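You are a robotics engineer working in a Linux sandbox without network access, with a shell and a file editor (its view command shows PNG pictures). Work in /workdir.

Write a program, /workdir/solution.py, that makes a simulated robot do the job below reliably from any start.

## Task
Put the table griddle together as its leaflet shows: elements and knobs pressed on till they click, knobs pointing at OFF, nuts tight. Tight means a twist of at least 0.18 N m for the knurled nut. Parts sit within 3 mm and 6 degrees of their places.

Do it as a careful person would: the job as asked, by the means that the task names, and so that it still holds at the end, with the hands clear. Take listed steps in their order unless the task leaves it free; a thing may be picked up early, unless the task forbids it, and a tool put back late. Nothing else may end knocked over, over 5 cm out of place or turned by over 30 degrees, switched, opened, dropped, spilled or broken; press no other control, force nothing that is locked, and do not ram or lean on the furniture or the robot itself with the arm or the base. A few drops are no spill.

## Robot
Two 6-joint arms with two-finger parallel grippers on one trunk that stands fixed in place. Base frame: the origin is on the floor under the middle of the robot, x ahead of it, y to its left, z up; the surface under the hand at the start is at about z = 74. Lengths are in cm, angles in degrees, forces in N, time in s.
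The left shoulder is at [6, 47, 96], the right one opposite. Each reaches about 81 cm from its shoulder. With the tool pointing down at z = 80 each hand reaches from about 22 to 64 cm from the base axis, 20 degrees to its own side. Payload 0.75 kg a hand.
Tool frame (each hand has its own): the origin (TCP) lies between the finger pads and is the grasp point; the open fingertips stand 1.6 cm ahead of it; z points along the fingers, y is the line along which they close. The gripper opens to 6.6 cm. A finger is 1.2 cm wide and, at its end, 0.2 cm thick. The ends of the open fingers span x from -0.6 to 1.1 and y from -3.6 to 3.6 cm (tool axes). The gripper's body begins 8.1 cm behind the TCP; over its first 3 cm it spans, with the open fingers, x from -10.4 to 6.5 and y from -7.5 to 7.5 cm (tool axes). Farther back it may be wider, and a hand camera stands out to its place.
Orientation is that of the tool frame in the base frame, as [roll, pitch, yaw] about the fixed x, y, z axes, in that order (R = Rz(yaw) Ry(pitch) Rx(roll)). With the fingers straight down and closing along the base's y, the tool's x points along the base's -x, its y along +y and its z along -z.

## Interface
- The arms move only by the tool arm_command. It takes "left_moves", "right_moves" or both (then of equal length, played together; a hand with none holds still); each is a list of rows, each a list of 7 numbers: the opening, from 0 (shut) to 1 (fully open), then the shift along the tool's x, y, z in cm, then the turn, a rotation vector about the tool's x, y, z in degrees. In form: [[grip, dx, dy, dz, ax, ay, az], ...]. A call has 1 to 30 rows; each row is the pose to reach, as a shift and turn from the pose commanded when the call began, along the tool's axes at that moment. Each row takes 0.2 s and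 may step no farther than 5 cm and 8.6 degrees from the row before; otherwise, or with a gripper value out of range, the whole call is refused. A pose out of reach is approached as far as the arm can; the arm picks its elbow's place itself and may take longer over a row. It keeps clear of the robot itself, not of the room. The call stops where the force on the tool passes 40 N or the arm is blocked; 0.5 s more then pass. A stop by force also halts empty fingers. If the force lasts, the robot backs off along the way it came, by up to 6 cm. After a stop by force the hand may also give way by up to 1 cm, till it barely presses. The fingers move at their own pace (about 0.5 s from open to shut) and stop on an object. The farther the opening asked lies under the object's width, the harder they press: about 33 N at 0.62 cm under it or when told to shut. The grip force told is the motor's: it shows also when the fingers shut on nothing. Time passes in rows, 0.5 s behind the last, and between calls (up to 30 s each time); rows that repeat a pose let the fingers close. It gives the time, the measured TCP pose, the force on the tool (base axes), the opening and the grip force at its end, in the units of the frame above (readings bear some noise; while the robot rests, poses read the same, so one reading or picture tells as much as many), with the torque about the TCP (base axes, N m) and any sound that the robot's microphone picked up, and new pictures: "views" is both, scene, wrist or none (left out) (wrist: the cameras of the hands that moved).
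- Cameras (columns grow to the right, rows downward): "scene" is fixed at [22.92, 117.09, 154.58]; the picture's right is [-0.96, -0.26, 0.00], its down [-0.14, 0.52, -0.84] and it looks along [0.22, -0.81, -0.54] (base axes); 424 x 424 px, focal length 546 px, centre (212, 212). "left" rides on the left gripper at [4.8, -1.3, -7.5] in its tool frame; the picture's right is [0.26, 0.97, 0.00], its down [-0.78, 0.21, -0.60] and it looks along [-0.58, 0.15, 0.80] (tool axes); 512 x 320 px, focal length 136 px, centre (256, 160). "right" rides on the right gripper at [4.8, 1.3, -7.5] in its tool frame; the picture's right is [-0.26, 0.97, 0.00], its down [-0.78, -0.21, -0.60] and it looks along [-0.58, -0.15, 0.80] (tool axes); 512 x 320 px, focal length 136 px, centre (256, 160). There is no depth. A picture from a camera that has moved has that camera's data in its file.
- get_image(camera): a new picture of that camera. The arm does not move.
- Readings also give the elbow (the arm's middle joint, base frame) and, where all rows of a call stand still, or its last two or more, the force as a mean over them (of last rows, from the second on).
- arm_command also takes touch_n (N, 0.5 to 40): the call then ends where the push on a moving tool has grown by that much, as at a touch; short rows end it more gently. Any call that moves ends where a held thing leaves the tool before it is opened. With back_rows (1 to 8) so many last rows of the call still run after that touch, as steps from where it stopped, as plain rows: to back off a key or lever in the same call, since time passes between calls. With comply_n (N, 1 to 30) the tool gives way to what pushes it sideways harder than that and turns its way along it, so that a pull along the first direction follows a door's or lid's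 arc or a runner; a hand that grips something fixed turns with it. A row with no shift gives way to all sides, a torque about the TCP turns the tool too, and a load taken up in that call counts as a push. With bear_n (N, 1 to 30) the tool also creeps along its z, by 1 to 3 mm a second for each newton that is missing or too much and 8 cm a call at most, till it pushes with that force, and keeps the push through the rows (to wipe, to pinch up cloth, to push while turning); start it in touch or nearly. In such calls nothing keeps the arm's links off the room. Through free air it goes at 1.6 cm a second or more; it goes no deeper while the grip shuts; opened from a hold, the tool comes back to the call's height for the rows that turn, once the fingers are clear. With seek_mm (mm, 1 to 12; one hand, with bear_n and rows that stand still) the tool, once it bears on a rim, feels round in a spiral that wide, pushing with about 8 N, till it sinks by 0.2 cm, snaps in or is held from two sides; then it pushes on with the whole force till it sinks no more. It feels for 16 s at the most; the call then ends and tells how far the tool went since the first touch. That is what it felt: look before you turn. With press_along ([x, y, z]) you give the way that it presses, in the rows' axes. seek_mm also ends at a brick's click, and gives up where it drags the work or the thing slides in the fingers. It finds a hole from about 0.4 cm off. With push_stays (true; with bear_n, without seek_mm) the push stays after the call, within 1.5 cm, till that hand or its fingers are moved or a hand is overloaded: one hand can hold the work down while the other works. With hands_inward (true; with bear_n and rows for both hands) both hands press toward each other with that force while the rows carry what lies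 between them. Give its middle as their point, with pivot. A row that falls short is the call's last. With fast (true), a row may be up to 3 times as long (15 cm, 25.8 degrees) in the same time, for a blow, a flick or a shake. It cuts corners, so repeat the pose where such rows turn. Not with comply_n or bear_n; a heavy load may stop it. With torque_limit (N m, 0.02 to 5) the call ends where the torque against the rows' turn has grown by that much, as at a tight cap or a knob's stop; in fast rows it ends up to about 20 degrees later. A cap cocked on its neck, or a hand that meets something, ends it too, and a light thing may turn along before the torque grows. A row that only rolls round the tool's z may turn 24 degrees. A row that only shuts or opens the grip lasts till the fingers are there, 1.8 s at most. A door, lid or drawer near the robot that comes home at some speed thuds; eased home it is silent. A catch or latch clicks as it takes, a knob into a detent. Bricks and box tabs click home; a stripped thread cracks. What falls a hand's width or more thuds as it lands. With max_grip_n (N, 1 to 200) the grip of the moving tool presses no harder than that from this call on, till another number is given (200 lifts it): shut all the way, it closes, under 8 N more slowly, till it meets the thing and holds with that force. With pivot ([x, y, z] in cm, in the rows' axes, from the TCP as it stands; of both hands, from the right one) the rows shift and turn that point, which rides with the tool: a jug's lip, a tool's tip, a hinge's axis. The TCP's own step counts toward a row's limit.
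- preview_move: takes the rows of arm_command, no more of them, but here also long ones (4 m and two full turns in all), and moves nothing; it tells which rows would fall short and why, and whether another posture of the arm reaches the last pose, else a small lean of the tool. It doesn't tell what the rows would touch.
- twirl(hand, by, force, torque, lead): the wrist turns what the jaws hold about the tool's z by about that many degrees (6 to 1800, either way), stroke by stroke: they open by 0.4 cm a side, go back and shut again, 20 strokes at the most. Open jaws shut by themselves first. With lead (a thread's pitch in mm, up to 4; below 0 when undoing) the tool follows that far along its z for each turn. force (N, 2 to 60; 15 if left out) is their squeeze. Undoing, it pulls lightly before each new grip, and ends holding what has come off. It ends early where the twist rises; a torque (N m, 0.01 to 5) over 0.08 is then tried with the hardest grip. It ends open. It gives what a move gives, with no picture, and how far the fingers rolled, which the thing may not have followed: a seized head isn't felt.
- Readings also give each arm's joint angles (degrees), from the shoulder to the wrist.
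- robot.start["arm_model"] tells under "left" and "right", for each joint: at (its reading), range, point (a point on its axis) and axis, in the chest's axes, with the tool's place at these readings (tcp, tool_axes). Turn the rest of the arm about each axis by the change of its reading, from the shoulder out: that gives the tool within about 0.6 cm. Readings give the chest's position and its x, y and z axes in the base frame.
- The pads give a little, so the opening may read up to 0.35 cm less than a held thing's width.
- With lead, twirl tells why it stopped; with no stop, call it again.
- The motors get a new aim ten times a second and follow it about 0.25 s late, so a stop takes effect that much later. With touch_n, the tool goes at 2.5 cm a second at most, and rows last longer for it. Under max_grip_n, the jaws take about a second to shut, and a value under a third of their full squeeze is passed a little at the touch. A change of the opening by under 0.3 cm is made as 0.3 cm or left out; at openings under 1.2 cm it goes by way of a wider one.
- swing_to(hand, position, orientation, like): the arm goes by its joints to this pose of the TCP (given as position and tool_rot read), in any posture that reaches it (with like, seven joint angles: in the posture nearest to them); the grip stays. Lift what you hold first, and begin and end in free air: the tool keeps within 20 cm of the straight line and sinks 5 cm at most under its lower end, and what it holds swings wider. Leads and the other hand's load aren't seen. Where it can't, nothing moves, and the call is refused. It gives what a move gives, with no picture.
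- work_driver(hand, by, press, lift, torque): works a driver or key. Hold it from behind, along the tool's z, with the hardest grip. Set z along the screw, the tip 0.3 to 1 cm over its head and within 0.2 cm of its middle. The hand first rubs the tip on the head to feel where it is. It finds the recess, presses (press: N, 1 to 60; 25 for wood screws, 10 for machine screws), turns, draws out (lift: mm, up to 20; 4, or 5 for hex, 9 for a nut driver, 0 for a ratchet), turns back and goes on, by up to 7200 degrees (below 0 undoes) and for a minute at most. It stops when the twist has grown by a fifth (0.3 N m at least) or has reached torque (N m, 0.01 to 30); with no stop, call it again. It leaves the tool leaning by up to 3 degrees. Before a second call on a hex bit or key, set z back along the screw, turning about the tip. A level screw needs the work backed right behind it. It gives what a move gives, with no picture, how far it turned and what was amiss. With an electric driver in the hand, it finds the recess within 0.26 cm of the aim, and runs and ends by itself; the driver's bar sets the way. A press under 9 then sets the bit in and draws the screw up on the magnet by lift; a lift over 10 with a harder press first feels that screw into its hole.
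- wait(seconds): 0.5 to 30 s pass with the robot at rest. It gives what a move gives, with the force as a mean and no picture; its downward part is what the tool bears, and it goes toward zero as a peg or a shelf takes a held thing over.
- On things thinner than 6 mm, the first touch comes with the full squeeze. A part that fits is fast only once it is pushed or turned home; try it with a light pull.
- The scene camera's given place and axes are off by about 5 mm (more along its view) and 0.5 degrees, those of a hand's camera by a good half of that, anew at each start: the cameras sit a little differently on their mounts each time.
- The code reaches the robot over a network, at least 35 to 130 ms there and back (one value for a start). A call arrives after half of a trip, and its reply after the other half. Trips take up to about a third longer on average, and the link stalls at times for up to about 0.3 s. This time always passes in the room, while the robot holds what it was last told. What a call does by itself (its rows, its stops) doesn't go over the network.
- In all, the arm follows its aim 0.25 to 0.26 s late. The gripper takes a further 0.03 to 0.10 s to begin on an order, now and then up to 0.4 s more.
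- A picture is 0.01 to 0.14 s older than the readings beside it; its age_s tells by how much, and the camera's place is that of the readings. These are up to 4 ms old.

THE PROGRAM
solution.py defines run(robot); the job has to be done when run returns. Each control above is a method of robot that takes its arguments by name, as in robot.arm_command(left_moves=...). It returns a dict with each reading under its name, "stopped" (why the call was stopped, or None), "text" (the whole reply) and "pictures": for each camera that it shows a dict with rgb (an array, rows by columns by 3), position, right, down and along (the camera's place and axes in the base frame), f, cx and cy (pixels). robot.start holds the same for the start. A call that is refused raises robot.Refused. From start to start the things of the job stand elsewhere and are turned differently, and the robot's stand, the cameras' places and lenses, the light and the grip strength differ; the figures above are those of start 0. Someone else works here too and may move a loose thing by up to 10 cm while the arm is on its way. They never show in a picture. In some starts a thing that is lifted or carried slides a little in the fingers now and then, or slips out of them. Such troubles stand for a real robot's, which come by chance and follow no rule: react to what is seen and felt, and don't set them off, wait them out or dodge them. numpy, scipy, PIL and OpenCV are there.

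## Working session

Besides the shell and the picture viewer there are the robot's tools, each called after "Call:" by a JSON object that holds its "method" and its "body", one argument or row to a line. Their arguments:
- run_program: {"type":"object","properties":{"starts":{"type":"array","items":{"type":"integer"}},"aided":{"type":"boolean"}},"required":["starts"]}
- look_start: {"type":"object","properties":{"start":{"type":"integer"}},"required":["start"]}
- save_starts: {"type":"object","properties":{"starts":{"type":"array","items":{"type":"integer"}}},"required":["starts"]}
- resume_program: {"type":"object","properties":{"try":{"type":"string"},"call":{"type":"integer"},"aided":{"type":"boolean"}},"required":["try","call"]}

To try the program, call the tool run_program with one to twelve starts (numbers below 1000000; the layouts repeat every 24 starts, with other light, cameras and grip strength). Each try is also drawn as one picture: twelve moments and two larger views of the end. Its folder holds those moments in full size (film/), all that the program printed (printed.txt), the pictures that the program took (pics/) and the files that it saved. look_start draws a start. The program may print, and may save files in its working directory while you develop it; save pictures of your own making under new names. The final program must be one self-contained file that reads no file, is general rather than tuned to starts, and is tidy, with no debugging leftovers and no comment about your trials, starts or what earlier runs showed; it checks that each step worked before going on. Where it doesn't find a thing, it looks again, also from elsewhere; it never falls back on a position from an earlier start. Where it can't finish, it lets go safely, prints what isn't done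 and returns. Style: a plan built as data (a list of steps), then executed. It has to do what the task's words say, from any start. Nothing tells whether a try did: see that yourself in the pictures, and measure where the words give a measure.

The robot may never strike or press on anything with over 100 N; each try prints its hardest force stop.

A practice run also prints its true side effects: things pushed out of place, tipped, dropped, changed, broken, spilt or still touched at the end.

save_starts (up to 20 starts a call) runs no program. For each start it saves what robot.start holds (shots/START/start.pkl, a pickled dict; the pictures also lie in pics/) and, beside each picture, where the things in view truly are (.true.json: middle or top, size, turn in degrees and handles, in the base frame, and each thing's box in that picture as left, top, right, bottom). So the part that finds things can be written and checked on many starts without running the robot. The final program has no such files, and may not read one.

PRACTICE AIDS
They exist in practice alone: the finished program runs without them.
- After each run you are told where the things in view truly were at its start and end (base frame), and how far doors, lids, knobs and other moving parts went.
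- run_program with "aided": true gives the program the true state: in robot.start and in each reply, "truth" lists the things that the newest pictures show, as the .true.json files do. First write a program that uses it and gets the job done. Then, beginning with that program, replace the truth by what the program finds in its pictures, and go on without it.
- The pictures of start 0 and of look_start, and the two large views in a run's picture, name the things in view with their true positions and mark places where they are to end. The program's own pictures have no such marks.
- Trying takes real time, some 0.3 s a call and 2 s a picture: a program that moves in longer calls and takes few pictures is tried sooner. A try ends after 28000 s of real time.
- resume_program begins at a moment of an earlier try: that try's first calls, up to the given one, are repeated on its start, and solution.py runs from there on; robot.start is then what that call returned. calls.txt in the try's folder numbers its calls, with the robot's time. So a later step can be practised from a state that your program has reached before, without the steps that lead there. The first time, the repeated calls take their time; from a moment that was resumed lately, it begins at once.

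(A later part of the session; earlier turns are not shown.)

```bash
cd /workdir/dev; cat src/g_kinds.py src/h_world.py src/j_survey.py
```

```text
# --------------------------------------------------------------------------------------
# The kinds of things: how each is recognised, gripped and fitted.
# --------------------------------------------------------------------------------------

ANY = (-9, 9)


@dataclass
class Grip:
    """The tool's pose in a thing's frame. A skewed grip turns the thing square as it closes."""
    pose: np.ndarray
    width: float
    cost: float = 0.0
    skew: float = 0.0

    def square(self):
        point = carry(self.pose, BITE)
        return Grip(flat_pose(*point, -self.skew) @ shift(*-point) @ self.pose, self.width)

    @property
    def opening(self):
        angle = abs(self.skew) * RAD
        return min(self.width / np.cos(angle) + 2.2 * np.tan(angle) + 1.3, OPEN)


@dataclass(eq=False)
class Kind:
    shape: Shape
    period: float = 360.0       # the turn after which it looks the same; 0 if it is round
    sure: float = 0.55          # a fit of this quality leaves no doubt
    tints: tuple = (ANY,) * 3   # the ranges of its tint
    bites: tuple = ()           # x, y, height of the fingertips, yaw, width, cost
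    lean: float = 48.0          # how far the tool may lean in a grip
    entry: float = 0.0          # how far above its seat it first meets the base
    play: float = 0.08          # how far off it may be and still go in
    drop: float = 0.0           # how far above its seat the fingers have to let go
    fixing: str = "lay"         # lay, click or screw
    bulk: float = 1.0           # how hard it is to find a spot to set it down

    def yaws(self):
        return np.arange(0, 360, self.period or 20)

    def grips(self, skews=(0,)):
        grips, tips = [], np.array([(-0.4, 0, TIP), (0.9, 0, TIP)])
        for (x, y, height, yaw, width, cost), side, lean, skew in itertools.product(
                self.bites, (0, 180) if self.period else self.yaws(),
                np.arange(-self.lean, self.lean + 1, 6), skews if self.period else (0,)):
            bite = BITE * (0.2 if self.fixing == "screw" else 1, 1, 1)
            pose = flat_pose(x, y, 0, yaw + side + skew) @ turn(y=lean) @ DOWN @ shift(*-bite)
            pose = raised(pose, height - carry(pose, tips)[:, 2].min())
            grips.append(Grip(pose, width, cost + (lean / 24) ** 2 + abs(skew) / 6, skew))
        return grips


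def rest_shape():
    shape = slab_shape(3.5, 0.7, 1.17, step=0.2)
    shape.samples[shape.samples[:, 2] > 1.16, 7] = BRIGHT
    return shape


def plate_kind(ribbed):
    return Kind(plate_shape(ribbed), 360, 0.58, ((-9, -0.1), ANY, ANY),
                [(0, -5.69, 0.95, 0, 0.6, 0)], 42, DECK - LEDGE, bulk=6)


def guard_kind(half):
    return Kind(guard_shape(half), 180, 0.5, lean=36, entry=DECK - GROOVE, play=0.06, bulk=20,
                bites=[(x, 0, 4.6, 0, 0.27, abs(x) / 4) for x in (0, -3, 3)])


KINDS = {
    "base": Kind(base_shape()),
    "leaflet": Kind(leaflet_shape(), bulk=20),
    "rack": Kind(rack_shape(), 360, 0.47, bulk=20),
    "flat plate": plate_kind(False),
    "ribbed plate": plate_kind(True),
    "heating element": Kind(element_shape(), 360, 0.62, ((-9, 0), ANY, ANY),
                            [(0, 0.1, 0.45, 90, 3.6, 0)], 42, 0.65, 0.06, fixing="click", bulk=6),
    "side handle": Kind(slab_shape(1.7, 4.8, 1.4, DARK, (-3.2, 0, 3.2)), 180, 0.56,
                        ((-9, -0.2), (0.12, 9), ANY),
                        [(0, y, 0.75, 90, 3.4, abs(y)) for y in (0, -2.5, 2.5)], 48, 2.5, 0.06, 0.7),
    "grease cup": Kind(cup_shape(), 180, 0.56, ((-9, -0.2), ANY, ANY),
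                       [(0, 0, 1.75, 0, 3.4, 0), (0, 0, 1.75, 90, 5.2, 0.5)], 42, DECK - WELL),
    "pin block": Kind(slab_shape(1.38, 3.2, 2.1, EITHER, (-2, 2), DARK), 180, 0.6,
                      ((-0.4, 0.5), (0.1, 9), (0.15, 9)),
                      [(0, y, 0.9, 90, 2.76, abs(y) / 2) for y in (0, -1.5, 1.5)]),
    "ceramic rest": Kind(rest_shape(), 180, 0.6, ((0.12, 9), (-0.12, 0.12), (-0.15, 0.15)),
                         [(x, 0, 0.55, 0, 1.4, abs(x) / 2) for x in (0, -2, 2)], 48, 0.6, 0.12, 0.1, bulk=1.5),
    "knob": Kind(knob_shape(), 360, 0.53, ((-9, -0.3), ANY, ANY),
                 [(0, 0, 1.2, 90, 0.9, 0), (0, 0, 1.2, 0, 3.13, 0.7)], 42, 0.9, 0.06, fixing="click"),
    "lock pin": Kind(pin_shape(), 0, 0.54, (ANY, ANY, (0.2, 9)),
                     [(0, 0, 1.95, 0, 1.56, 0)], 48, 1.6),
    "knurled nut": Kind(nut_shape(), 0, 0.52, (ANY, (-0.2, 0.2), (-0.25, 0.25)),
                        [(0, 0, 0.35, 0, 2.54, 0)], 48, 1.1, 0.06, fixing="screw"),
    "short guard": guard_kind(6.0),
    "long guard": guard_kind(12.5),
}

# What the table holds besides the base and the guards in their rack; one plate is ribbed.
INVENTORY = {"rack": 1, "flat plate": 2, "heating element": 2, "side handle": 2, "grease cup": 1,
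             "pin block": 1, "ceramic rest": 2, "knob": 3, "lock pin": 2, "knurled nut": 2}
# --------------------------------------------------------------------------------------
# What is known about the table and the things on it.
# --------------------------------------------------------------------------------------


@dataclass(eq=False)
class Thing:
    name: str
    pose: np.ndarray
    seat: np.ndarray = None     # its pose in the base's frame, once it is fitted
    home: np.ndarray = None     # where it stood before it was moved out of the way

    @property
    def kind(self):
        return KINDS[self.name]

    def covers(self, points, margin):
        """Whether points lie over the thing's outline, grown by a margin."""
        outline = self.kind.shape.samples[:, :2]
        inside = carry(inverse(self.pose), points)[..., :2]
        return ((inside > outline.min(axis=0) - margin)
                & (inside < outline.max(axis=0) + margin)).all(axis=-1)


class Relief:
    """The height of everything on the table, shrunk or grown sideways by several margins."""
    CELL, LOW, SIZE = 0.25, np.array([0.0, -80.0]), (420, 640)

    def __init__(self, things):
        heights = np.full(self.SIZE, TABLE, np.float32)
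        hulls = [carry(thing.pose, hull) for thing in things for hull in thing.kind.shape.hulls()]
        for hull in sorted(hulls, key=lambda hull: hull[:, 2].max()):
            cells = np.round((hull[:, :2] - self.LOW) / self.CELL)[:, ::-1].astype(np.int32)
            cv2.fillConvexPoly(heights, cv2.convexHull(cells), hull[:, 2].max())
        self.maps = {0: heights}

    def depth(self, poses, points, margin):
        """How far the lowest of some points, carried by each pose, lies under the relief."""
        if margin not in self.maps:
            size = 2 * round(abs(margin) / self.CELL) + 1
            disc = cv2.getStructuringElement(cv2.MORPH_ELLIPSE, (size, size))
            self.maps[margin] = (cv2.dilate if margin > 0 else cv2.erode)(self.maps[0], disc)
        points = points @ np.swapaxes(poses[..., :3, :3], -1, -2) + poses[..., None, :3, 3]
        cells = np.round((points[..., :2] - self.LOW) / self.CELL).astype(int)
        cells = np.clip(cells, 0, np.array(self.SIZE) - 1)
        return (self.maps[margin][cells[..., 0], cells[..., 1]] - points[..., 2]).max(axis=-1)


class World:
    def __init__(self):
        self.things = []
        self.corner = None

    def named(self, name):
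        return [thing for thing in self.things if thing.name == name]

    @property
    def base(self):
        return self.things[0]

    def put(self, thing, pose):
        """Notes where a thing is. What is fitted to the base goes along with it."""
        thing.pose = pose
        for other in self.things:
            if thing is self.base and other.seat is not None:
                other.pose = pose @ other.seat

    def relief(self, *without):
        return Relief([thing for thing in self.things if thing not in without])

    def in_work_area(self, points, margin):
        """Whether points are over the part of the table that belongs to this job."""
        x, y, _ = np.moveaxis(carry(inverse(self.corner), points), -1, 0)
        right = max([rack.pose[1, 3] - 6 for rack in self.named("rack")], default=-99)
        return (x > margin) & (x < 60) & (y < -margin) & (points[..., 1] > right + margin)

    def fit(self, picture, thing, doubt, pose=None):
        """Fits a thing to a picture, near the given pose or where it was last seen."""
        back = inverse(picture.pose)
        others = [(other.kind.shape, back @ other.pose) for other in self.things
                  if other is not thing and other.name != "leaflet"]
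        pose = thing.pose if pose is None else pose
        tone = EITHER if self.base.covers(pose[:3, 3], 2.0) else None
        return locate(picture, thing.kind.shape, back @ pose, doubt, others, tone)

    def judge(self, pictures, thing):
        """Refines a guess in the two pictures that show it best; returns the mean quality."""
        kind = thing.kind
        points = carry(thing.pose, kind.shape.samples[::len(kind.shape.samples) // 30, :3])
        pictures = sorted(pictures, key=lambda p: -np.mean(TopView.sharpness(p, points) ** 0.25))[:2]
        large = thing.name in ("flat plate", "ribbed plate", "rack")
        doubt = spread(0.35, 0.35, 0.1, 0.2, 0.2, 4 if large else 10 if kind.period else 0.1)
        step = 90 if "plate" in thing.name else 180 if thing.name in ("knob", "rack") else 360
        low, high = np.array(kind.tints).T
        tints = [tint(p, kind.shape, inverse(p.pose) @ thing.pose) for p in pictures]
        if not any(((low < value) & (value < high)).all() for value in tints):
            return 0.0
        options = [[self.fit(picture, thing, doubt, thing.pose @ turn(z=yaw)) for picture in pictures]
                   for yaw in range(0, 360, step)]
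        fits = max(options, key=lambda fits: sum(fit.quality for fit in fits))
        best = np.argmax([fit.quality for fit in fits])
        thing.pose = pictures[best].pose @ fits[best].pose
        for picture in pictures:
            picture.forget()
        return np.mean([fit.quality for fit in fits])

    def candidates(self, view, name, count):
        """Things of a kind that a top view shows outside the known ones, with their quality."""
        kind, found = KINDS[name], []
        for pose, _ in itertools.islice(
                view.guesses(kind.shape, 90 if "plate" in name else kind.period), 300):
            sure = [thing for quality, thing in found if quality > kind.sure]
            if len(found) >= (count + 1 if len(sure) >= count else count + 6):
                break
            if self.in_work_area(carry(pose, kind.shape.samples[:, :3]), -0.7).all() and not any(
                    thing.covers(pose[:3, 3], 0.5) for thing in self.things + sure):
                thing = Thing(name, pose)
                quality = self.judge(view.pictures, thing)
                if quality:
                    found.append((quality, thing))
        note(2, "candidates", name, [(round(float(q), 2), *t.pose[:2, 3].round(1).tolist()) for q, t in found])  #D
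        return sorted(found, key=lambda entry: -entry[0])


def ribbing(pictures, plate):
    """How strongly a plate's face is striped at the pitch of the ribs."""
    x, y = np.meshgrid(np.arange(-48, 48) * 1.263 / 12, np.linspace(-3.5, 3.5, 12))
    points = carry(plate.pose, np.stack([x, y, np.full_like(x, 0.66)], axis=-1))
    strength = 0.0
    for picture in sorted(pictures, key=lambda p: -TopView.sharpness(p, points).min())[:3]:
        face = sample(picture.rgb, picture.project(carry(inverse(picture.pose), points)))
        spectrum = np.abs(np.fft.rfft(np.gradient(np.log(face.mean(axis=(0, 2)) + 8))))
        strength += spectrum[8] + spectrum[16]
    return strength
# --------------------------------------------------------------------------------------
# Moving about and looking: calibrating the arms and finding the things.
# --------------------------------------------------------------------------------------

PEEP = 1.3  # the opening at which the fingers hide least
TABLE_VIEWS = ((32, 36), (44, 36), (56, 36), (68, 36), (77, 32), (64, 20), (50, 20), (37, 20), (32, 4))
# Shift of the target from the base's middle, distance, roll, lean outward and sideways.
BASE_VIEWS = ((-3, 3, 21, 40, 0, 0), (-3, 0, 19, 110, 20, 15), (-3, 5, 21, 40, 35, -15),
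              (-4, 0, 19, -20, 10, 18), (-3, 4, 22, -70, 25, -12))


class Surveyor:
    def __init__(self, robot):
        self.robot, self.world = robot, World()
        self.arms = [Arm(robot, hand) for hand in HANDS]

    def other(self, arm):
        return self.arms[arm is self.arms[0]]

    def lift_needed(self, arm, poses, opening, gap):
        """How far poses must be raised for the hand and its load to clear everything by a gap."""
        points = [BODY_POINTS, finger_points(opening)]
        if arm.load:
            points.append(carry(arm.held, arm.load.kind.shape.samples[::3, :3]))
        depth = self.world.relief(arm.load).depth(poses, np.vstack(points), 1.0 if gap < 1 else 2.0)
        return np.maximum(depth + gap, 0)

    def route(self, arm, pose, opening):
        """Poses that lead to a pose: up, across over everything in the way, and down."""
        start = arm.pose
        line = np.array([tool_pose(arm.hand, joints + arm.known.offsets)
                         for joints in arm.line(arm.joints, arm.joints_at(pose), 6)])
        lifts = self.lift_needed(arm, line, max(opening, arm.width), 1.8)
        if not lifts.any():
            return [pose]
        level = (line[:, 2, 3] + lifts)[lifts > 0].max()
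        return [raised(end, max(level - end[2, 3], 0)) for end in (start, pose)] + [pose]

    def park(self, arm):
        pose = shift(30, 48 * arm.side, 98) @ DOWN
        if norm((arm.pose - pose)[:3, 3]) > 4:
            arm.move(*self.route(arm, pose, arm.opening))

    def travel(self, arm, pose, opening=None):
        """Takes a hand to a pose in free air, once the other hand is out of its way."""
        self.park(self.other(arm))
        opening = arm.opening if opening is None else opening
        arm.move(*self.route(arm, pose, opening), speed=14 if arm.load else 20, opening=opening)
        arm.fix_aim()

    def view(self, arm, target, distance, roll=None, lean=0, aside=0):
        """A picture of a point, past the fingers; None if the arm can't get there."""
        bearing = np.arctan2(*(np.array(target) - SHOULDERS[arm.hand])[1::-1]) / RAD
        roll = -bearing - 15 * arm.side if roll is None else roll
        for angle in range(lean, 70, 3):
            pose = (flat_pose(*target, bearing) @ turn(x=aside) @ turn(y=-angle) @ turn(z=roll)
                    @ DOWN @ shift(-3.0, 0, 7.5 - distance))
            if arm.margin(pose) > 3:
                self.travel(arm, raised(pose, self.lift_needed(arm, pose, PEEP, 2.0)), PEEP)
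                return arm.picture()
        return None

    def close_looks(self, point):
        """Two pictures of a point from nearby."""
        arm = min(self.arms, key=lambda arm: norm(point - SHOULDERS[arm.hand]))
        pictures = [self.view(arm, point, 15, roll, lean) for roll, lean in ((0, 0), (60, 20))]
        return [picture for picture in pictures if picture]

    def find_cameras(self):
        """Finds from the open fingers where each camera truly sits on its hand."""
        for arm in self.arms:
            arm.fix_aim()
            pictures = [arm.picture(masked=False)]
            self.park(arm)
            pictures.append(arm.picture(masked=False))
            arm.move(flat_pose(44, 28 * arm.side, 94, -15 * arm.side) @ DOWN)
            pictures.append(arm.picture(masked=False))
            fits = [finger_fit(picture, arm.known.mount, arm.width, 1.2) for picture in pictures]
            note(1, "mount", [(round(f.quality, 2), inverse(f.pose)[:3, 3]) for f in fits])  #D
            arm.known.mount = inverse(max(fits, key=lambda fit: fit.quality).pose)

    def find_base(self):
        """Finds the base roughly, in the scene picture or else in the hands' pictures."""
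        shape, found = KINDS["base"].shape, []
        for arm, x, y in [(None, 0, 0)] + [(arm, x, y * arm.side) for x, y in ((50, 8), (56, -4), (40, 16))
                                           for arm in self.arms]:
            if arm:
                picture = self.view(arm, (x, y, TABLE + DECK), 28)
            else:
                picture = Picture(self.robot.get_image(camera="scene")["pictures"]["scene"])
            guesses = TopView([picture], 0.6, (20, -50), (95, 50)).guesses(shape, 360)
            for (pose, _), yaw in itertools.product(itertools.islice(guesses, 2), (0, 180)):
                fit = locate(picture, shape, inverse(picture.pose) @ pose @ turn(z=yaw),
                             spread(1, 1, 0.6, *[2 if arm else 0.5] * 2, 3))
                found.append((fit.quality, picture.pose @ fit.pose))
            quality, pose = max(found, key=lambda entry: entry[0])
            note(1, "base", quality, pose[:3, 3], yaw_of(pose))  #D
            if quality > 0.57:
                self.world.things = [Thing("base", flat_pose(*pose[:2, 3], TABLE, yaw_of(pose)))]
                return
        raise Trouble("the base was not found")

    def calibrate(self, pictures, landmarks, scale):
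        """Corrects the joint readings so that all pictures agree on where the landmarks stand."""
        known, sightings = {arm.hand: arm.known for arm in self.arms}, []
        for picture in pictures:
            for number, thing in enumerate(landmarks):
                expected = inverse(picture.pose) @ thing.pose
                if (norm(expected[:3, 3]) < 42
                        and Outline(picture, thing.kind.shape, expected).share > (0.8 if number else 0.3)):
                    wrist = inverse(known[picture.hand].mount @ expected) @ shift(z=-10)
                    doubt = moved_spread(wrist, spread(0.9, 0.9, 0.6, 2.5, 2.5, 3)) * scale ** 2
                    fit = self.world.fit(picture, thing, doubt)
                    if fit.quality > 0.55:
                        sightings.append((picture.hand, picture.joints, number, fit))
            picture.forget()
        poses = [flat_pose(*thing.pose[:2, 3], TABLE, yaw_of(thing.pose)) for thing in landmarks]
        misfits = calibrate(known, sightings, poses)
        for thing, pose in zip(landmarks, poses):
            self.world.put(thing, pose)
        for picture in pictures:
            picture.pose = known[picture.hand].camera(picture.joints)
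        hands = [sighting[0] for sighting, misfit in zip(sightings, misfits) if misfit < 4]
        note(1, "calibrate", len(misfits), [hands.count(h) for h in HANDS], np.median(misfits), *[k.offsets for k in known.values()], poses[0][:2, 3], yaw_of(poses[0]))  #D
        return min(hands.count(hand) for hand in HANDS) >= 3

    def sweep(self, arm, roll=None):
        """Pictures of the table on one arm's side."""
        middle = self.world.base.pose[1, 3]
        pictures = [self.view(arm, (x, middle + y * arm.side, TABLE), 27, roll) for x, y in TABLE_VIEWS]
        return [picture for picture in pictures if picture]

    def find_surroundings(self, pictures):
        world, view = self.world, TopView(pictures, 0.8, (10, -66), (100, 75))
        world.corner = next(view.guesses(table_shape(), 24))[0]
        stands = (pose for pose, _ in view.guesses(KINDS["leaflet"].shape, 24)
                  if pose[0, 3] > world.base.pose[0, 3] + 11 and abs(pose[1, 3] - world.base.pose[1, 3]) < 15)
        world.things += [Thing("leaflet", pose) for pose in itertools.islice(stands, 1)]
        note(1, "corner", world.corner[:2, 3], yaw_of(world.corner), "leaflet", (world.things[-1].pose - world.corner)[:2, 3], yaw_of(world.things[-1].pose))  #D

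    def find(self, view, name, count):
        """Adds up to so many things of a kind. Doubtful ones are looked at from nearby."""
        found = []
        for quality, thing in self.world.candidates(view, name, count):
            if len(found) < count and not any(other.covers(thing.pose[:3, 3], 0) for other in found):
                if 0.28 < quality < thing.kind.sure:
                    quality = self.world.judge(self.close_looks(thing.pose[:3, 3]), thing)
                    note(1, "close look", name, quality, thing.pose[:2, 3])  #D
                if quality > thing.kind.sure:
                    found.append(thing)
                    self.world.things.append(thing)
        return found

    def survey(self):
        """Calibrates the arms and finds all the parts."""
        world, pictures = self.world, []
        self.find_cameras()
        self.find_base()
        for arm in self.arms[::-1]:
            pictures += self.sweep(arm)
            for x, y, distance, roll, lean, aside in BASE_VIEWS:
                target = world.base.pose[:3, 3] + (x, y * arm.side, DECK)
                pictures.append(self.view(arm, target, distance, roll * arm.side, lean, aside * arm.side))
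        pictures = [picture for picture in pictures if picture]
        if not [self.calibrate(pictures, [world.base], scale) for scale in (1.0, 0.25)][-1]:
            raise Trouble("the hands' cameras do not agree on where the base is")
        self.find_surroundings(pictures)
        for roll in (70, -70, None):
            view = TopView(pictures)
            for name, count in INVENTORY.items():
                if len(world.named(name)) < count:
                    self.find(view, name, count - len(world.named(name)))
            missing = [name for name, count in INVENTORY.items() if len(world.named(name)) < count]
            if not missing or roll is None:
                break
            pictures += [picture for arm in self.arms for picture in self.sweep(arm, roll)]
        if missing:
            raise Trouble("not found: " + ", ".join(missing))
        note(1, "ribbing", [ribbing(pictures, plate) for plate in world.named("flat plate")])  #D
        max(world.named("flat plate"), key=lambda plate: ribbing(pictures, plate)).name = "ribbed plate"
        self.calibrate(pictures, [thing for thing in world.things if thing.name in (
            "base", "flat plate", "ribbed plate", "heating element", "side handle")], 0.2)
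        for thing in world.things[1:]:
            if thing.name != "leaflet":
                world.judge(pictures, thing)
        rack = world.named("rack")[0].pose
        world.things += [Thing(name, rack @ shift(x, y, 0.6)) for name, x, y in RACK_SLOTS]
        keep("survey", things=[(t.name, t.pose) for t in world.things], corner=world.corner)  #D
```

```bash
cd /workdir/dev; cat src/i_planner.py
```

```text
# --------------------------------------------------------------------------------------
# Choosing arms, grips and places. Costs are infinite where something can't be done.
# --------------------------------------------------------------------------------------

SKEWS = (0, -14, 14, -28, 28, -42, 42)
HOP_COST, SLIDE_COST = 5.0, 5.0


@dataclass
class Choice:
    """A way to take a thing: straight to its goal, or first to a spot on the way."""
    cost: float = np.inf
    arm: Arm = None
    grip: Grip = None
    spot: np.ndarray = None


def reach_costs(arm, tools):
    outward = unit((tools[..., :3, 3] - SHOULDERS[arm.hand]) * (1, 1, 0))
    farther = tools.copy()
    farther[..., :3, 3] += 0.4 * outward
    joints = arm.joints_at(farther)
    margin = np.minimum(joint_margin(joints), arm.margin(raised(tools, 5)))
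    wrist_ahead = tools[..., 0, 3] - HAND_LENGTH * tools[..., 0, 2] > 17
    cost = 4 * np.exp(-np.abs(margin) / 5) + (joints[..., 5] / 220) ** 2
    return np.where((margin > 0) & wrist_ahead, cost, np.inf)


def grip_costs(arm, poses, grips, relief=None, slack=None):
    """What each grip costs with the thing at each pose. Slack is how far the fingers open."""
    tools = np.asarray(poses)[:, None] @ np.array([grip.pose for grip in grips])
    costs = reach_costs(arm, tools)
    openings = np.array([grip.opening if slack is None else grip.width + slack for grip in grips])
    for opening in set(openings) if relief else ():
        chosen, fingers = np.isfinite(costs) & (openings == opening), finger_points(opening)
        inside, near, close = (relief.depth(tools[chosen], fingers, margin) for margin in (-0.25, 0.25, 1.0))
        blocked = (inside > 0) | (relief.depth(tools[chosen], BODY_POINTS, 1.0) > -0.5)
        crowding = 4 * np.clip(near, 0, 2) + np.clip(close, 0, 2)
        costs[chosen] += np.where(blocked, np.inf, crowding * (1.0 if slack is None else 0.15))
    return costs


class Goal:
    """Where a thing is to go, and what each arm's grips cost there."""

    def __init__(self, arms, kind, pose, relief):
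        self.relief, self.options = relief, {}
        self.poses = np.array([pose @ turn(z=yaw) for yaw in kind.yaws()])
        grips = [grip for grip in kind.grips() if kind.fixing != "screw" or grip.pose[2, 2] < -0.999]
        for arm in arms:
            costs = grip_costs(arm, raised(self.poses, kind.drop), grips, relief, 0.2).min(axis=0)
            costs += [grip.cost for grip in grips]
            best = [k for k in np.argsort(costs)[:40] if np.isfinite(costs[k])]
            if best:
                self.options[arm] = [grips[k] for k in best], costs[best]

    def from_poses(self, poses, relief):
        """The best choice for taking the thing here from each of some poses."""
        choices = [Choice()] * len(poses)
        for arm, (grips, there) in self.options.items():
            for k, costs in enumerate(grip_costs(arm, poses, grips, relief) + there):
                if costs.min() < choices[k].cost:
                    choices[k] = Choice(costs.min(), arm, grips[costs.argmin()])
        return choices


def free_spots(world, thing, relief):
    """Poses at which a thing can be set down: on the table, or on the plates once both are in."""
    rng = np.random.default_rng(0)
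    outline = thing.kind.shape.samples[::2, :3] * (1, 1, 0)
    spots = np.array([flat_pose(x, y, TABLE, rng.uniform(0, 360))
                      for x in np.arange(23, 72, 1.2) for y in np.arange(-56, 56, 1.2)])
    points = outline @ np.swapaxes(spots[:, :3, :3], 1, 2) + spots[:, None, :3, 3]
    spots = spots[world.in_work_area(points, 1.8).all(axis=1) & (relief.depth(spots, outline, 2.25) < 0.05)]
    if sum("plate" in other.name and other.seat is not None for other in world.things) == 2:
        upper = np.array([world.base.pose @ flat_pose(x, y, DECK, rng.uniform(0, 360))
                          for x in np.arange(-10, 10.1, 0.5) for y in np.arange(-1, 6.1, 0.7)])
        spots = np.concatenate([spots, upper[relief.depth(upper, outline, 1.0) < 0.5]])
    return spots


def choose_hop(arms, world, thing, goal, ghosts=()):
    """The best way to set a thing down where it is easier to take on. Ghosts keep places free."""
    present = world.relief(thing)
    future = Relief([other for other in world.things if other is not thing] + list(ghosts))
    grips, best = thing.kind.grips(SKEWS), Choice()
    for arm in arms:
        here = grip_costs(arm, [thing.pose], grips, present)[0] + [grip.cost for grip in grips]
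        usable = [k for k in np.argsort(here) if here[k] < here.min() + 8]
        usable = usable[:10] + usable[10::len(usable) // 40 + 1]
        spots = free_spots(world, thing, future)
        for relief in (None, future) if usable and len(spots) else ():
            onward = np.array([choice.cost for choice in goal.from_poses(spots, relief)])
            apart = np.linalg.norm(spots[:, :2, 3] - goal.poses[0, :2, 3], axis=1)
            way = np.linalg.norm(spots[:, :2, 3] - thing.pose[:2, 3], axis=1)
            onward = np.minimum(onward, 30 + 0.3 * apart) + 0.015 * (way + apart)
            costs = grip_costs(arm, spots, [grips[k].square() for k in usable], relief)
            costs += here[usable] + onward[:, None]
            spot, grip = np.unravel_index(costs.argmin(), costs.shape)
            if relief and costs.min() + HOP_COST < best.cost:
                best = Choice(costs.min() + HOP_COST, arm, grips[usable[grip]], spots[spot])
            spots = spots[np.argsort(costs.min(axis=1))[:60]]
    return best


def slide_path(start, end, step=2.5):
    """Poses of the base on its way over the table; its ends move by a step at most."""
    swing, way = wrap(yaw_of(end) - yaw_of(start)), (end - start)[:2, 3]
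    count = int((norm(way) + abs(swing) * RAD * 14) / step) + 1
    return [flat_pose(*(start[:2, 3] + part * way), start[2, 3], yaw_of(start) + part * swing)
            for part in np.linspace(0, 1, count + 1)[1:]]


def in_the_way(world, end):
    """The things that the base would hit, or leave no room to grip, on its way to a pose."""
    ghosts = [Thing("base", pose) for pose in slide_path(world.base.pose, end, 4)]
    body = np.array([(14.1, 9.85, 0), (17.55, 4.75, MIDDLE)])
    found = []
    for thing in [thing for thing in world.things[1:] if thing.seat is None]:
        checks = [(ghost, thing.kind.shape.samples[::4, :3], 1.2) for ghost in ghosts]
        checks += [(ghosts[-1], [(x, y, 0)], 2.9) for x, y, *_ in thing.kind.bites[:1]]
        for ghost, points, margin in checks if norm((thing.pose - end)[:2, 3]) < 42 else ():
            x, y, _ = carry(inverse(ghost.pose) @ thing.pose, points).T[:, :, None]
            if ((np.abs(x) < body[:, 0] + margin) & (np.abs(y - body[:, 2]) < body[:, 1] + margin)).any():
                found.append(thing)
                break
    return found


def seat_costs(arms, world, poses, seats):
    """What it costs to bring parts to some seats, with the base at each of some poses."""
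    costs = np.zeros(len(poses))
    for name, seat in seats:
        kind, by_arm = KINDS[name], []
        grips = [grip for grip in kind.grips() if grip.cost < (0.01 if kind.fixing == "screw" else 3.5)]
        grips = grips[::1 if kind.period else 3]
        for arm in arms:
            there = grip_costs(arm, poses @ seat, grips) + [grip.cost for grip in grips]
            away = min(norm((thing.pose[:3, 3] - SHOULDERS[arm.hand])[:2]) for thing in world.named(name))
            by_arm.append(there.min(axis=1) + (away > 68) * kind.bulk * HOP_COST)
        costs += np.minimum(np.min(by_arm, axis=0), 200)
    return costs


def choose_work_pose(arms, world, seats, later):
    """Where the base should stand for some seats; if it can be, for the later ones too."""
    facing = 90 * np.sign(yaw_of(world.base.pose))
    poses = [flat_pose(x, y, TABLE, facing + yaw) for x in np.arange(33, 52, 1.2)
             for y in np.arange(-12, 9, 1.5) for yaw in range(-30, 31, 5)]
    corners = [(x, y, 0) for x in (-14.1, 14.1) for y in (-9.85, 9.85)]
    poses = np.array([world.base.pose] + [pose for pose in poses
                                          if world.in_work_area(carry(pose, corners), 0.5).all()])
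    costs, then = (seat_costs(arms, world, poses, some) for some in (seats, later))
    costs += np.minimum(then, then.min() + SLIDE_COST)
    costs[1:] += SLIDE_COST
    best = costs[0], 0
    for k in np.argsort(costs):
        if costs[k] < best[0]:
            clearing = sum(0.6 * thing.kind.bulk ** 3 for thing in in_the_way(world, poses[k]))
            best = min(best, (costs[k] + clearing, k))
    note(1, "work pose", poses[best[1]][:2, 3], yaw_of(poses[best[1]]), best[0], costs[best[1]], costs.min(), costs[0])  #D
    return poses[best[1]], poses[then.argmin() if later else best[1]]
```

```bash
cd /workdir/dev; cat src/k_skills.py
```

```text
# --------------------------------------------------------------------------------------
# Handling the things.
# --------------------------------------------------------------------------------------

ROUGH = spread(0.6, 0.6, 0.2, 0.4, 0.4, 6)
FINE = spread(0.15, 0.15, 0.12, 0.4, 0.4, 1.5)
IN_HAND = spread(0.08, 0.04, 0.08, 0.5, 1.2, 0.8)
SLID = spread(0.4, 0.1, 0.4, 1.0, 8, 2)


class Handler(Surveyor):
    """Picks things up and sets them down."""

    def measure(self, picture, thing, doubt):
        """Updates a thing's pose from a picture."""
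        fit = self.world.fit(picture, thing, doubt)
        note(2, "measure", thing.name, "q", fit.quality, "share", fit.share, "surprise", fit.surprise, to_twist(inverse(thing.pose) @ picture.pose @ fit.pose), "sd", np.sqrt(np.diag(fit.covariance)))  #D
        keep("fit", n=picture.n, name=thing.name, pose=fit.pose, q=fit.quality, expected=inverse(picture.pose) @ thing.pose, doubt=doubt, cam=picture.pose, hand=picture.hand, mount=[a.known.mount for a in self.arms], width=[a.width for a in self.arms], others=[(t.name, t.pose) for t in self.world.things if t is not thing])  #D
        if fit.quality < thing.kind.sure - 0.08:
            raise Trouble(f"the {thing.name} is not seen where it should be")
        self.world.put(thing, picture.pose @ fit.pose)
        return fit

    def measure_load(self, arm, picture):
        """Updates how the thing in a hand lies between the fingers; it may have slid."""
        thing, bite = arm.load, inverse(arm.held) @ shift(*BITE)
        thing.pose = arm.pose @ arm.held
        doubts = [moved_spread(bite, doubt) for doubt in (IN_HAND, SLID)]
        near, far = (self.world.fit(picture, thing, doubt) for doubt in doubts)
        outline = Outline(picture, thing.kind.shape, near.pose)
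        moved = picture.project(carry(far.pose, outline.points)) - outline.pixels
        slid = far.quality > near.quality + 0.1 and np.mean(np.sum(moved * outline.normals, axis=1) ** 2) > 4
        if far.quality > near.quality + 0.08: note(1, "SLID", slid, near.quality, far.quality, np.mean(np.sum(moved * outline.normals, axis=1) ** 2) ** .5)  #D
        self.measure(picture, thing, doubts[int(slid)])
        arm.held = inverse(arm.pose) @ thing.pose

    def pick(self, thing, arm, grip):
        note(0, "pick", thing.name, arm.hand, thing.pose[:3, 3], "lean", 180 - tilt_of(grip.pose), "skew", grip.skew, arm.joints_at(thing.pose @ grip.pose))  #D
        wide = max(grip.opening, 4.5)
        clear = self.lift_needed(arm, thing.pose @ grip.pose, wide, 0.6)
        self.travel(arm, raised(thing.pose @ grip.pose, clear + 3), wide)
        self.measure(arm.picture(), thing, ROUGH)
        if arm.margin(thing.pose @ grip.pose) < 0:
            raise Trouble(f"the {thing.name} is out of this grip's reach")
        arm.approach(raised(thing.pose @ grip.pose, clear))
        self.measure(arm.picture(), thing, FINE)
        arm.opening = grip.opening
        arm.approach(thing.pose @ grip.pose, clear=max(clear - 0.4, 0))
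        arm.grip(0)
        note(1, "gripped", arm.width, "of", grip.width, to_twist(inverse(arm.pose) @ thing.pose @ grip.pose))  #D
        if not -0.45 < arm.width - grip.width < (2.5 if grip.skew else 0.5) or arm.width < 0.08:
            raise Trouble(f"the fingers missed the {thing.name}")
        astray = to_twist(inverse(arm.pose) @ thing.pose @ grip.pose) * (1, 0, 1, 0, 1, 0)
        arm.load, arm.held = thing, from_twist(astray) @ inverse(grip.square().pose)
        thing.seat, arm.origin = None, arm.pose @ arm.held
        arm.move(raised(arm.pose, 2.5), speed=4)
        self.measure_load(arm, arm.picture())

    def let_go(self, arm, slack=1.2):
        """Stops pushing, opens the fingers and lifts them clear."""
        if arm.load:
            arm.load.pose = arm.pose @ arm.held
        arm.ramp(arm.joints - arm.lags.mean(axis=0) - arm.aim, 2)
        arm.grip(arm.width + slack)
        arm.load = None
        arm.move(raised(arm.pose, self.lift_needed(arm, arm.pose, arm.opening, 1.5)), speed=6)

    def set_down(self, arm, pose):
        thing = arm.load
        note(0, "set down", thing.name, pose[:3, 3], yaw_of(pose))  #D
        self.travel(arm, raised(pose, 2.5) @ inverse(arm.held))
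        self.measure_load(arm, arm.picture())
        arm.approach(pose @ inverse(arm.held), arm.held[:3, 3], 0.4, 0.4)
        self.let_go(arm)
        thing.pose = flat_pose(*thing.pose[:2, 3], pose[2, 3], yaw_of(thing.pose))
        arm.grip(OPEN)
        self.measure(arm.picture(), thing, FINE * 4)

    def find_again(self, thing):
        """Looks for a thing around where it was last, and then all over the table."""
        world, point, pictures = self.world, np.r_[thing.pose[:2, 3], TABLE], []
        near, far = sorted(self.arms, key=lambda arm: norm(point - SHOULDERS[arm.hand]))
        world.things.remove(thing)
        try:
            for arm, roll in ((None, 0), (near, None), (far, None), (near, 70), (far, 70)):
                pictures += self.sweep(arm, roll) if arm else filter(
                    None, [self.view(near, point, 24, roll) for roll in (-50, 50)])
                for found in self.find(TopView(pictures), thing.name, 1) if pictures else ():
                    thing.pose = found.pose
                    world.things.remove(found)
                    return
            raise Trouble(f"the {thing.name} was not found again")
        finally:
            world.things.append(thing)

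    def recover(self, thing):
        """Empties the hands, and finds out where the thing that was handled is now."""
        for arm in self.arms:
            if arm.load and arm.width > 0.08:
                arm.move(raised(arm.pose, 3), speed=4)
                relief = self.world.relief(arm.load)
                spots = np.r_[[arm.origin], free_spots(self.world, arm.load, relief)]
                costs = grip_costs(arm, spots, [Grip(inverse(arm.held), arm.width)], relief)[:, 0]
                costs += 0.05 * np.linalg.norm((spots - arm.pose)[:, :3, 3], axis=1)
                self.set_down(arm, spots[costs.argmin()])
                return
            if arm.load or self.lift_needed(arm, arm.pose, arm.width, 0.5):
                self.let_go(arm)
        self.find_again(thing)

    def persist(self, action, things, tries=4):
        """Repeats an action until it reports that it is done. It is given what to handle."""
        failed = None
        for _ in range(tries):
            try:
                if failed:
                    self.recover(failed)
                thing, choice = things()
                failed = thing
                if action(thing, choice):
                    return
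                failed = None
            except Trouble as trouble:
                print("Trying again:", trouble)
                note(0, "TROUBLE", trouble)  #D
        raise Trouble("it did not work in several tries")

    def choose(self, things, goal):
        """Of some things, the one that is easiest to take to a goal, and how."""
        options = [(thing, goal.from_poses([thing.pose], self.world.relief(thing))[0]) for thing in things]
        least = min([costs[0] for _, costs in goal.options.values()], default=np.inf)
        if min(choice.cost for _, choice in options) > least + HOP_COST and "guard" not in things[0].name:
            options += [(thing, choose_hop(self.arms, self.world, thing, goal)) for thing in things]
        note(1, "choose", least, [(round(float(c.cost), 1), c.arm and c.arm.hand) for _, c in options])  #D
        thing, choice = min(options, key=lambda option: option[1].cost)
        if not choice.arm or not goal.options:
            raise Trouble(f"no grip takes the {thing.name} to its place")
        return thing, choice

    def hop(self, thing, choice):
        self.pick(thing, choice.arm, choice.grip)
        self.set_down(choice.arm, choice.spot)
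        return True

    def bring(self, things, goal, finish):
        """Takes one of some things to a goal, by way of other spots where it must."""
        def action(thing, choice):
            if choice.spot is not None:
                return not self.hop(thing, choice)
            self.pick(thing, choice.arm, choice.grip)
            costs = grip_costs(choice.arm, raised(goal.poses, thing.kind.drop), [choice.grip], goal.relief, 0.2)
            finish(choice.arm, turn(z=thing.kind.yaws()[costs.argmin()]))
            return True
        self.persist(action, lambda: self.choose(things, goal))
```

```bash
cd /workdir/dev; cat src/l_fitter.py src/m_plan.py; cat build.py rec.py lg.sh ed.py
```

```text
class Fitter(Handler):
    """Slides the base, and fits the parts to it."""

    def goal(self, name, seat, base_pose=None):
        base = self.world.base if base_pose is None else Thing("base", base_pose)
        fitted = [thing for thing in self.world.things if thing.seat is not None]
        return Goal(self.arms, KINDS[name], base.pose @ seat, Relief([base] + fitted))

    def best_hold(self, arm, bites, poses):
        """The grip on the base that suits an arm best at all of some poses."""
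        grips = Kind(None, bites=bites, lean=42).grips()
        costs = grip_costs(arm, poses, grips).sum(axis=0) + [grip.cost for grip in grips]
        tools = self.world.base.pose @ np.array([grip.pose for grip in grips])
        costs[self.world.relief().depth(tools, BODY_POINTS, 1.0) > -0.5] = np.inf
        note(1, "hold", arm.hand, costs.min(), carry(grips[costs.argmin()].pose, BITE), 180 - tilt_of(grips[costs.argmin()].pose))  #D
        if not np.isfinite(costs.min()):
            raise Trouble("the base is out of reach")
        return grips[costs.argmin()]

    def lay_hands(self, grips):
        """Brings both hands to their grips on the base, each by its own camera."""
        base, poses = self.world.base, {}
        for arm in self.arms:
            self.park(arm)
        for arm, grip in grips.items():
            arm.opening = grip.opening
        play_together({arm: arm.track(*self.route(arm, raised(base.pose @ grip.pose, 5), OPEN))
                       for arm, grip in grips.items()})
        for arm, grip in grips.items():
            self.measure(arm.picture(), base, ROUGH)
            poses[arm] = base.pose @ grip.pose
            arm.approach(raised(poses[arm], 3))
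            arm.approach(poses[arm], clear=2.5)

    def slide(self, end, squeeze=0.0):
        """Slides the base with both hands. Each pushes harder the farther it stays behind."""
        base = self.world.base
        start = flat_pose(*base.pose[:3, 3], yaw_of(base.pose))
        holds = {arm: inverse(start) @ arm.pose for arm in self.arms}
        forces = {arm: 6 * unit((end @ holds[arm] - arm.pose)[:3, 3] * (1, 1, 0)) for arm in self.arms}
        path, behind = [start] + slide_path(start, end), 0.0
        for _ in range(len(path) + 10):
            if behind < 2.0 and len(path) > 1:
                path.pop(0)
            tracks = {}
            for arm in self.arms:
                inward = squeeze * unit((path[0] - arm.pose)[:3, 3] * (0, 1, 0))
                aim = (arm.joints_at(path[0] @ holds[arm]) - arm.lags.mean(axis=0)
                       + arm.strain(forces[arm] + inward))
                tracks[arm] = np.linspace(arm.aim, np.clip(aim, JOINT_LOW, JOINT_HIGH), 5)[1:]
            play_together(tracks)
            lags = {arm: arm.error(path[0] @ holds[arm], BITE)[:3] * (1, 1, 0) for arm in self.arms}
            behind = max(map(norm, lags.values()))
            note(2, "slide", len(path), *[np.r_[arm.error(path[0] @ holds[arm], BITE)[:3], forces[arm][:2], arm.force, arm.width] for arm in self.arms])  #D
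            self.world.put(base, shift(*-np.mean(list(lags.values()), axis=0)) @ path[0])
            if len(path) == 1 and behind < 0.6:
                break
            for arm, lag in lags.items():
                force = forces[arm] + 1.8 * lag
                forces[arm] = force * min(1, 24 / (norm(force) + 1e-6))

    def leave_base(self):
        """Takes both hands off the base and looks where it stands."""
        play_together({arm: np.linspace(arm.aim, arm.joints - arm.lags.mean(axis=0), 4)[1:]
                       for arm in self.arms})
        for arm in self.arms:
            arm.opening = arm.width + 1.2
        play_together({arm: [arm.aim] * 2 for arm in self.arms})
        play_together({arm: arm.track(raised(arm.pose, 5), speed=6) for arm in self.arms})
        self.measure(self.arms[0].picture(), self.world.base, ROUGH * 2)
        for arm in self.arms:
            self.park(arm)

    def move_base(self, end, take_hold, squeeze, tolerance):
        """Slides the base until the cameras show it near enough to a pose."""
        base = self.world.base
        for _ in range(3):
            try:
                take_hold()
                self.slide(end, squeeze)
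            except Trouble as trouble:
                print("Trying again:", trouble)
                note(0, "TROUBLE", trouble)  #D
            self.leave_base()
            error = to_twist(inverse(end) @ base.pose)
            note(0, "base moved", base.pose[:3, 3], yaw_of(base.pose), error)  #D
            if norm(error[:2]) + abs(error[5]) * RAD * 10 < tolerance:
                return
        raise Trouble("the base did not slide to its place")

    def draw_base(self, seats, later):
        """Clears a lane, and draws the base by its side walls to where the arms reach all of it."""
        world = self.world
        end, then = choose_work_pose(self.arms, world, seats, later)
        if np.allclose(end, world.base.pose):
            return
        ghosts = [Thing("base", pose) for pose in slide_path(world.base.pose, end) + [then]]

        def next_in_the_way():
            options = []
            for thing in in_the_way(world, end):
                if thing.name == "pin block":
                    thing.home = thing.pose if thing.home is None else thing.home
                    goal = Goal(self.arms, thing.kind, thing.home, Relief([]))
                else:
                    own = [seat for name, seat in seats + later if name == thing.name]
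                    own.sort(key=lambda seat: (end @ seat)[1, 3])
                    goal = self.goal(thing.name, own[ranks[thing]], end)
                options.append((thing, choose_hop(self.arms, world, thing, goal, ghosts)))
                if options[-1][1].cost < HOP_COST + 6:
                    break
            note(1, "clear", [(t.name, round(float(c.cost), 1)) for t, c in options])  #D
            thing, choice = min(options, key=lambda option: option[1].cost)
            if not choice.arm:
                raise Trouble(f"the {thing.name} can't be moved out of the base's way")
            return thing, choice

        def take_hold():
            grips = {}
            for arm in self.arms:
                wall = 13.35 * arm.side * np.sign(world.base.pose[1, 0])
                bites = [(wall, y, 4.75, 90, 1.5, 0) for y in (-1.2, 0.3, 4.2)]
                grips[arm] = self.best_hold(arm, bites, [world.base.pose, end])
            self.lay_hands(grips)
            for arm in self.arms:
                arm.grip(0)
                if abs(arm.width - 1.5) > 0.5:
                    raise Trouble("the fingers missed the base's wall")

        ranks = {thing: sum(other.pose[1, 3] < thing.pose[1, 3] for other in world.named(thing.name))
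                 for thing in world.things}
        for _ in range(len(world.things)):
            if in_the_way(world, end):
                self.persist(self.hop, next_in_the_way)
        if world.base.home is None:
            world.base.home = world.base.pose
        self.move_base(end, take_hold, 0.0, 1.6)

    def put_back(self):
        """Pushes the base back by its near corners, and returns what else was moved."""
        base = self.world.base

        def take_hold():
            grips, facing = {}, np.sign(base.pose[1, 0])
            for arm in self.arms:
                bites = [(14.4 * arm.side * facing, 10.15 * facing, 3.8, 45 * arm.side, 1.7, 0)]
                grips[arm] = self.best_hold(arm, bites, [base.pose, base.home])
            self.lay_hands(grips)
            inward = {arm: base.pose[:3, :3] @ (arm.side, 1, 0) * -facing for arm in self.arms}
            play_together({arm: arm.track(shift(*inward[arm]) @ arm.pose, speed=2) for arm in self.arms})

        if base.home is not None:
            self.move_base(base.home, take_hold, 3.0, 3.0)
        for thing in self.world.things[1:]:
            if thing.home is not None:
                self.bring([thing], Goal(self.arms, thing.kind, thing.home, self.world.relief(thing)),
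                           lambda arm, twin: self.set_down(arm, arm.load.home @ twin))

    def line_up(self, arm, seat, doubt):
        """Looks at the base and the load; returns the tool's pose with the load on its seat."""
        picture = arm.picture()
        self.measure_load(arm, picture)
        self.measure(picture, self.world.base, doubt)
        return self.world.base.pose @ seat @ inverse(arm.held)

    def feel_in(self, arm, seat):
        """Sets the load on its seat's mouth again and again, in a spiral, until it goes in."""
        kind, drift = arm.load.kind, np.zeros(3)
        self.travel(arm, raised(self.world.base.pose @ seat, max(kind.entry, DECK - seat[2, 3]) + 2) @ inverse(arm.held))
        goal = self.line_up(arm, seat, ROUGH * 0.5)
        for attempt in range(24):
            point = arm.held[:3, 3]
            if attempt % 6 == 0:
                arm.approach(raised(goal, kind.entry + 0.5), point)
                goal = self.line_up(arm, seat, FINE)
            radius = 0.8 * kind.play * np.sqrt(attempt)
            offset = radius * np.array([np.cos(2.4 * attempt), np.sin(2.4 * attempt), 0])
            arm.approach(shift(*(offset + drift)) @ raised(goal, kind.entry), point, 0.3, 0.65)
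            error = -arm.error(goal, point)
            note(1, "peck", attempt, "offset", offset[:2], "at", error, "sunk", kind.entry - error[2])  #D
            if error[2] < kind.entry - 0.3:
                return goal
            drift += 0.4 * (offset - error[:3]) * (1, 1, 0)
            if attempt == 7: return goal  #D
        raise Trouble(f"the {arm.load.name} did not go in")

    def sink(self, arm, goal, depth):
        """Lowers the load, which is in its seat's mouth, wiggling it where it sticks."""
        point = arm.held[:3, 3]
        left = -arm.error(goal, point)[2] - depth
        if left > 0:
            arm.ramp(arm.downward(point) * (left + 0.2), 2 + int(left / 0.25))
        for size in (1, 2, 3):
            note(1, "sink", -arm.error(goal, point), arm.force)  #D
            if -arm.error(goal, point)[2] < depth + 0.2:
                break
            sway = [size * np.array([0.4 * np.cos(k), 0, 0, 0, 0.8 * np.sin(k), 1.5 * np.sin(k / 2)])
                    for k in np.arange(12) * np.pi / 3]
            arm.play([arm.aim + step for step in sway] + [arm.aim])

    def press(self, arm, forces, point=BITE):
        """Presses straight down, harder and harder until something clicks."""
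        for force in forces:
            strain = arm.strain(-force * UP, point)
            arm.ramp(arm.joints + strain - np.where(strain > 0, *arm.lags) - arm.aim, 4)
            note(1, "press", force, carry(arm.pose, point), arm.force)  #D
            if "snap" in arm.text or "click" in arm.text:
                return True
        return False

    def screw(self, arm):
        for _ in range(3):
            reply = self.robot.twirl(hand=arm.hand, by=720, force=20, torque=0.3, lead=1.5)
            arm.read(reply)
            note(1, "twirl", arm.pose[:3, 3], arm.joints, arm.width)  #D
            arm.aim, arm.aim_known, arm.opening = arm.joints - arm.lags.mean(axis=0), False, arm.width
            arm.picture()

    def check(self, arm, thing, seat):
        arm.grip(OPEN)
        picture = arm.picture()
        self.measure(picture, self.world.base, FINE * 4)
        thing.pose = self.world.base.pose @ seat
        self.measure(picture, thing, spread(0.15, 0.15, 0.3, 3, 3, 4))
        error = to_twist(inverse(self.world.base.pose @ seat) @ thing.pose)
        note(0, "CHECK", thing.name, error)  #D
        thing.seat, thing.pose = seat, self.world.base.pose @ seat

    def fit(self, name, seat):
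        """Fits one more part of a kind."""
        def finish(arm, twin):
            thing = arm.load
            goal = self.feel_in(arm, seat @ twin)
            if thing.kind.fixing == "click":
                self.press(arm, (6, 12, 18, 24, 28))
            elif thing.kind.fixing == "screw":
                self.screw(arm)
            else:
                self.sink(arm, goal, thing.kind.drop)
            self.let_go(arm, 0.6)
            self.check(arm, thing, seat @ twin)
        loose = [thing for thing in self.world.named(name) if thing.seat is None]
        self.bring(loose, self.goal(name, seat), finish)
# --------------------------------------------------------------------------------------
# The plan: the leaflet's steps in their order, each part with its seat in the base's frame.
# --------------------------------------------------------------------------------------

SIDES = (-1, 1)
SEATS = (
    [("ceramic rest", shift(side * BAY, -1.59, FLOOR)) for side in SIDES]
    + [("heating element", shift(side * BAY, 5.155, SOCKET)) for side in SIDES]
    + [("ribbed plate", shift(-6.33, MIDDLE, LEDGE)), ("flat plate", shift(6.33, MIDDLE, LEDGE))]
    + [("lock pin", shift(side * 6.32, 7.56, 4.2)) for side in SIDES]
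    + [("side handle", shift(side * STUD, MIDDLE, BRACKET)) for side in SIDES]
    + [("knurled nut", shift(side * STUD, MIDDLE, DECK)) for side in SIDES]
    + [("short guard", flat_pose(side * 13.355, MIDDLE, GROOVE, 90)) for side in SIDES]
    + [("long guard", shift(0, 9.105, GROOVE)), ("grease cup", shift(9.99, -7.045, WELL))]
    + [("knob", shift(x, y, 5.95)) for x, y in SPINDLES])

PLAN = (
    [("find the parts", Fitter.survey, ()),
     ("draw the base within reach", Fitter.draw_base, (SEATS[:4], SEATS[4:]))]
    + [(f"fit a {name}", Fitter.fit, (name, seat)) for name, seat in SEATS[:4]]
    + [("draw the base within reach", Fitter.draw_base, (SEATS[4:], []))]
    + [(f"fit a {name}", Fitter.fit, (name, seat)) for name, seat in SEATS[4:]]
    + [("put back what was moved", Fitter.put_back, ())])


def run(robot):
    robot = Rec(robot)  #D
    if "RESUME" in globals(): Fitter.__init__ = lambda *a: None  #D
    fitter, done = Fitter(robot), 0
    if "RESUME" in globals(): fitter, done = resume(robot, RESUME)  #D
    try:
        for _, action, arguments in PLAN[done:]:
            action(fitter, *arguments)
            done += 1
            checkpoint(fitter, done)  #D
            if done == globals().get("LAST"): return  #D
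    except (Trouble, robot.Refused) as trouble:
        print(f"Stopped, because {trouble}. Not done:", "; ".join(step[0] for step in PLAN[done:]))
        note(0, "STOPPED", trouble)  #D
    for arm in fitter.arms:
        fitter.park(arm)
"""build.py: dev build with logging; build.py final: tidy build; build.py x.py: dev build + experiment"""
import sys,glob,re
src='\n\n'.join(open(f).read() for f in sorted(glob.glob('/workdir/dev/src/[a-z]_*.py')))
if sys.argv[1:]==['final']: src=''.join(l for l in src.splitlines(True) if not l.rstrip().endswith('#D'))
else: src+='\n\n'+open('/workdir/dev/rec.py').read()+''.join('\n'+(open(a).read() if a.endswith('.py') else a+'\n') for a in sys.argv[1:])
compile(src,'s','exec');open('/workdir/solution.py','w').write(src);print(src.count('\n'),'lines')
import pickle as _pk, time as _time, traceback as _tb, os as _os
np.set_printoptions(precision=2,suppress=True,linewidth=250)
_R=[]
class Rec:
    """records calls; pictures go to the stream as PNG"""
    def __init__(s,robot,n=0):
        s._r=robot;s.start=robot.start;s.Refused=robot.Refused;s._f=open('calls.pkl','wb');s._n=n;s._log('start',{},robot.start);s.clock=0;s._t=open('log.txt','w');_R[:]=[s]
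    def _log(s,n,k,r):
        r=dict(r,n=s._n);r['pictures']={c:dict(p,rgb=cv2.imencode('.png',np.asarray(p['rgb']))[1]) for c,p in (r.get('pictures') or {}).items()}
        _pk.dump((n,k,r),s._f);s._f.flush()
    def __reduce__(s): return (int,())
    def __getattr__(s,n):
        if n.startswith('__'): raise AttributeError(n)
        def f(**k):
            try: r=getattr(s._r,n)(**k)
            except Exception as e: s._n+=1;note(0,'REFUSED',n,e);raise
            s._n+=1;s.clock=r.get('clock',s.clock);s._log(n,k,r)
            extra=[l for l in r.get('text','').split('\n') if l.strip() and not l.startswith(('clock','left_','right_','chest','left joints','right joints','stops so far','stopped in'))] if n!='get_image' else []
            if r.get('stopped') or extra: note(1,'SAID',n,r.get('stopped') or '',extra)
            return r
        return f
def note(level,*a):
    a=[round(float(x),2) if isinstance(x,(float,np.floating)) else x for x in a]
    if _R: s=_R[0];print(level,f'[{s._n} {s.clock:.0f}s]',*a,file=s._t,flush=True)
    elif level<=globals().get('LEVEL',1): print(*a)
def keep(what,**k):
    if _R: _pk.dump(('data:'+what,k,{'n':_R[0]._n}),_R[0]._f)
class _P(_pk.Pickler):
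    def persistent_id(s,o):
        if isinstance(o,type) and globals().get(o.__name__) is o: return o.__name__
class _U(_pk.Unpickler):
    def persistent_load(s,n): return globals()[n]
def checkpoint(worker,step):
    note(0,'== step',step,'cpu',_time.process_time())
    _P(open(f'state_{step}.pkl','wb')).dump((worker,step,_R[0]._n))
def restore(path): return _U(open(path,'rb')).load()
def resume(robot,path):
    w,step,n=restore(path);robot._n=n;w.robot=robot
    for a in w.arms: a.robot=robot;a.read(robot.start) if a.hand+'_position' in robot.start else 0
    return w,step
# lg.sh run from_call to_call [maxlevel]
awk -v a=${2:-0} -v b=${3:-99999} -v l=${4:-1} '{n=substr($2,2)+0} n>=a && n<=b && $1<=l' /workdir/runs/$1/log.txt | sed 's/ sd .*//; s/^[0-9] //; s/  */ /g; s/\[ /[/g; s/ \]/]/g' | cut -c1-${W:-150}
def sub(f,a,b):
    f='/workdir/dev/src/'+f;s=open(f).read(); assert s.count(a)==1,(f,a,s.count(a)); open(f,'w').write(s.replace(a,b))
def cut(f,a,z,b):
    """replace from the start of a up to (not including) z; z None: to the end"""
    f='/workdir/dev/src/'+f;s=open(f).read(); assert s.count(a)==1,(f,a,s.count(a)); i=s.index(a);j=s.index(z,i+1) if z else len(s);open(f,'w').write(s[:i]+b+s[j:])
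```

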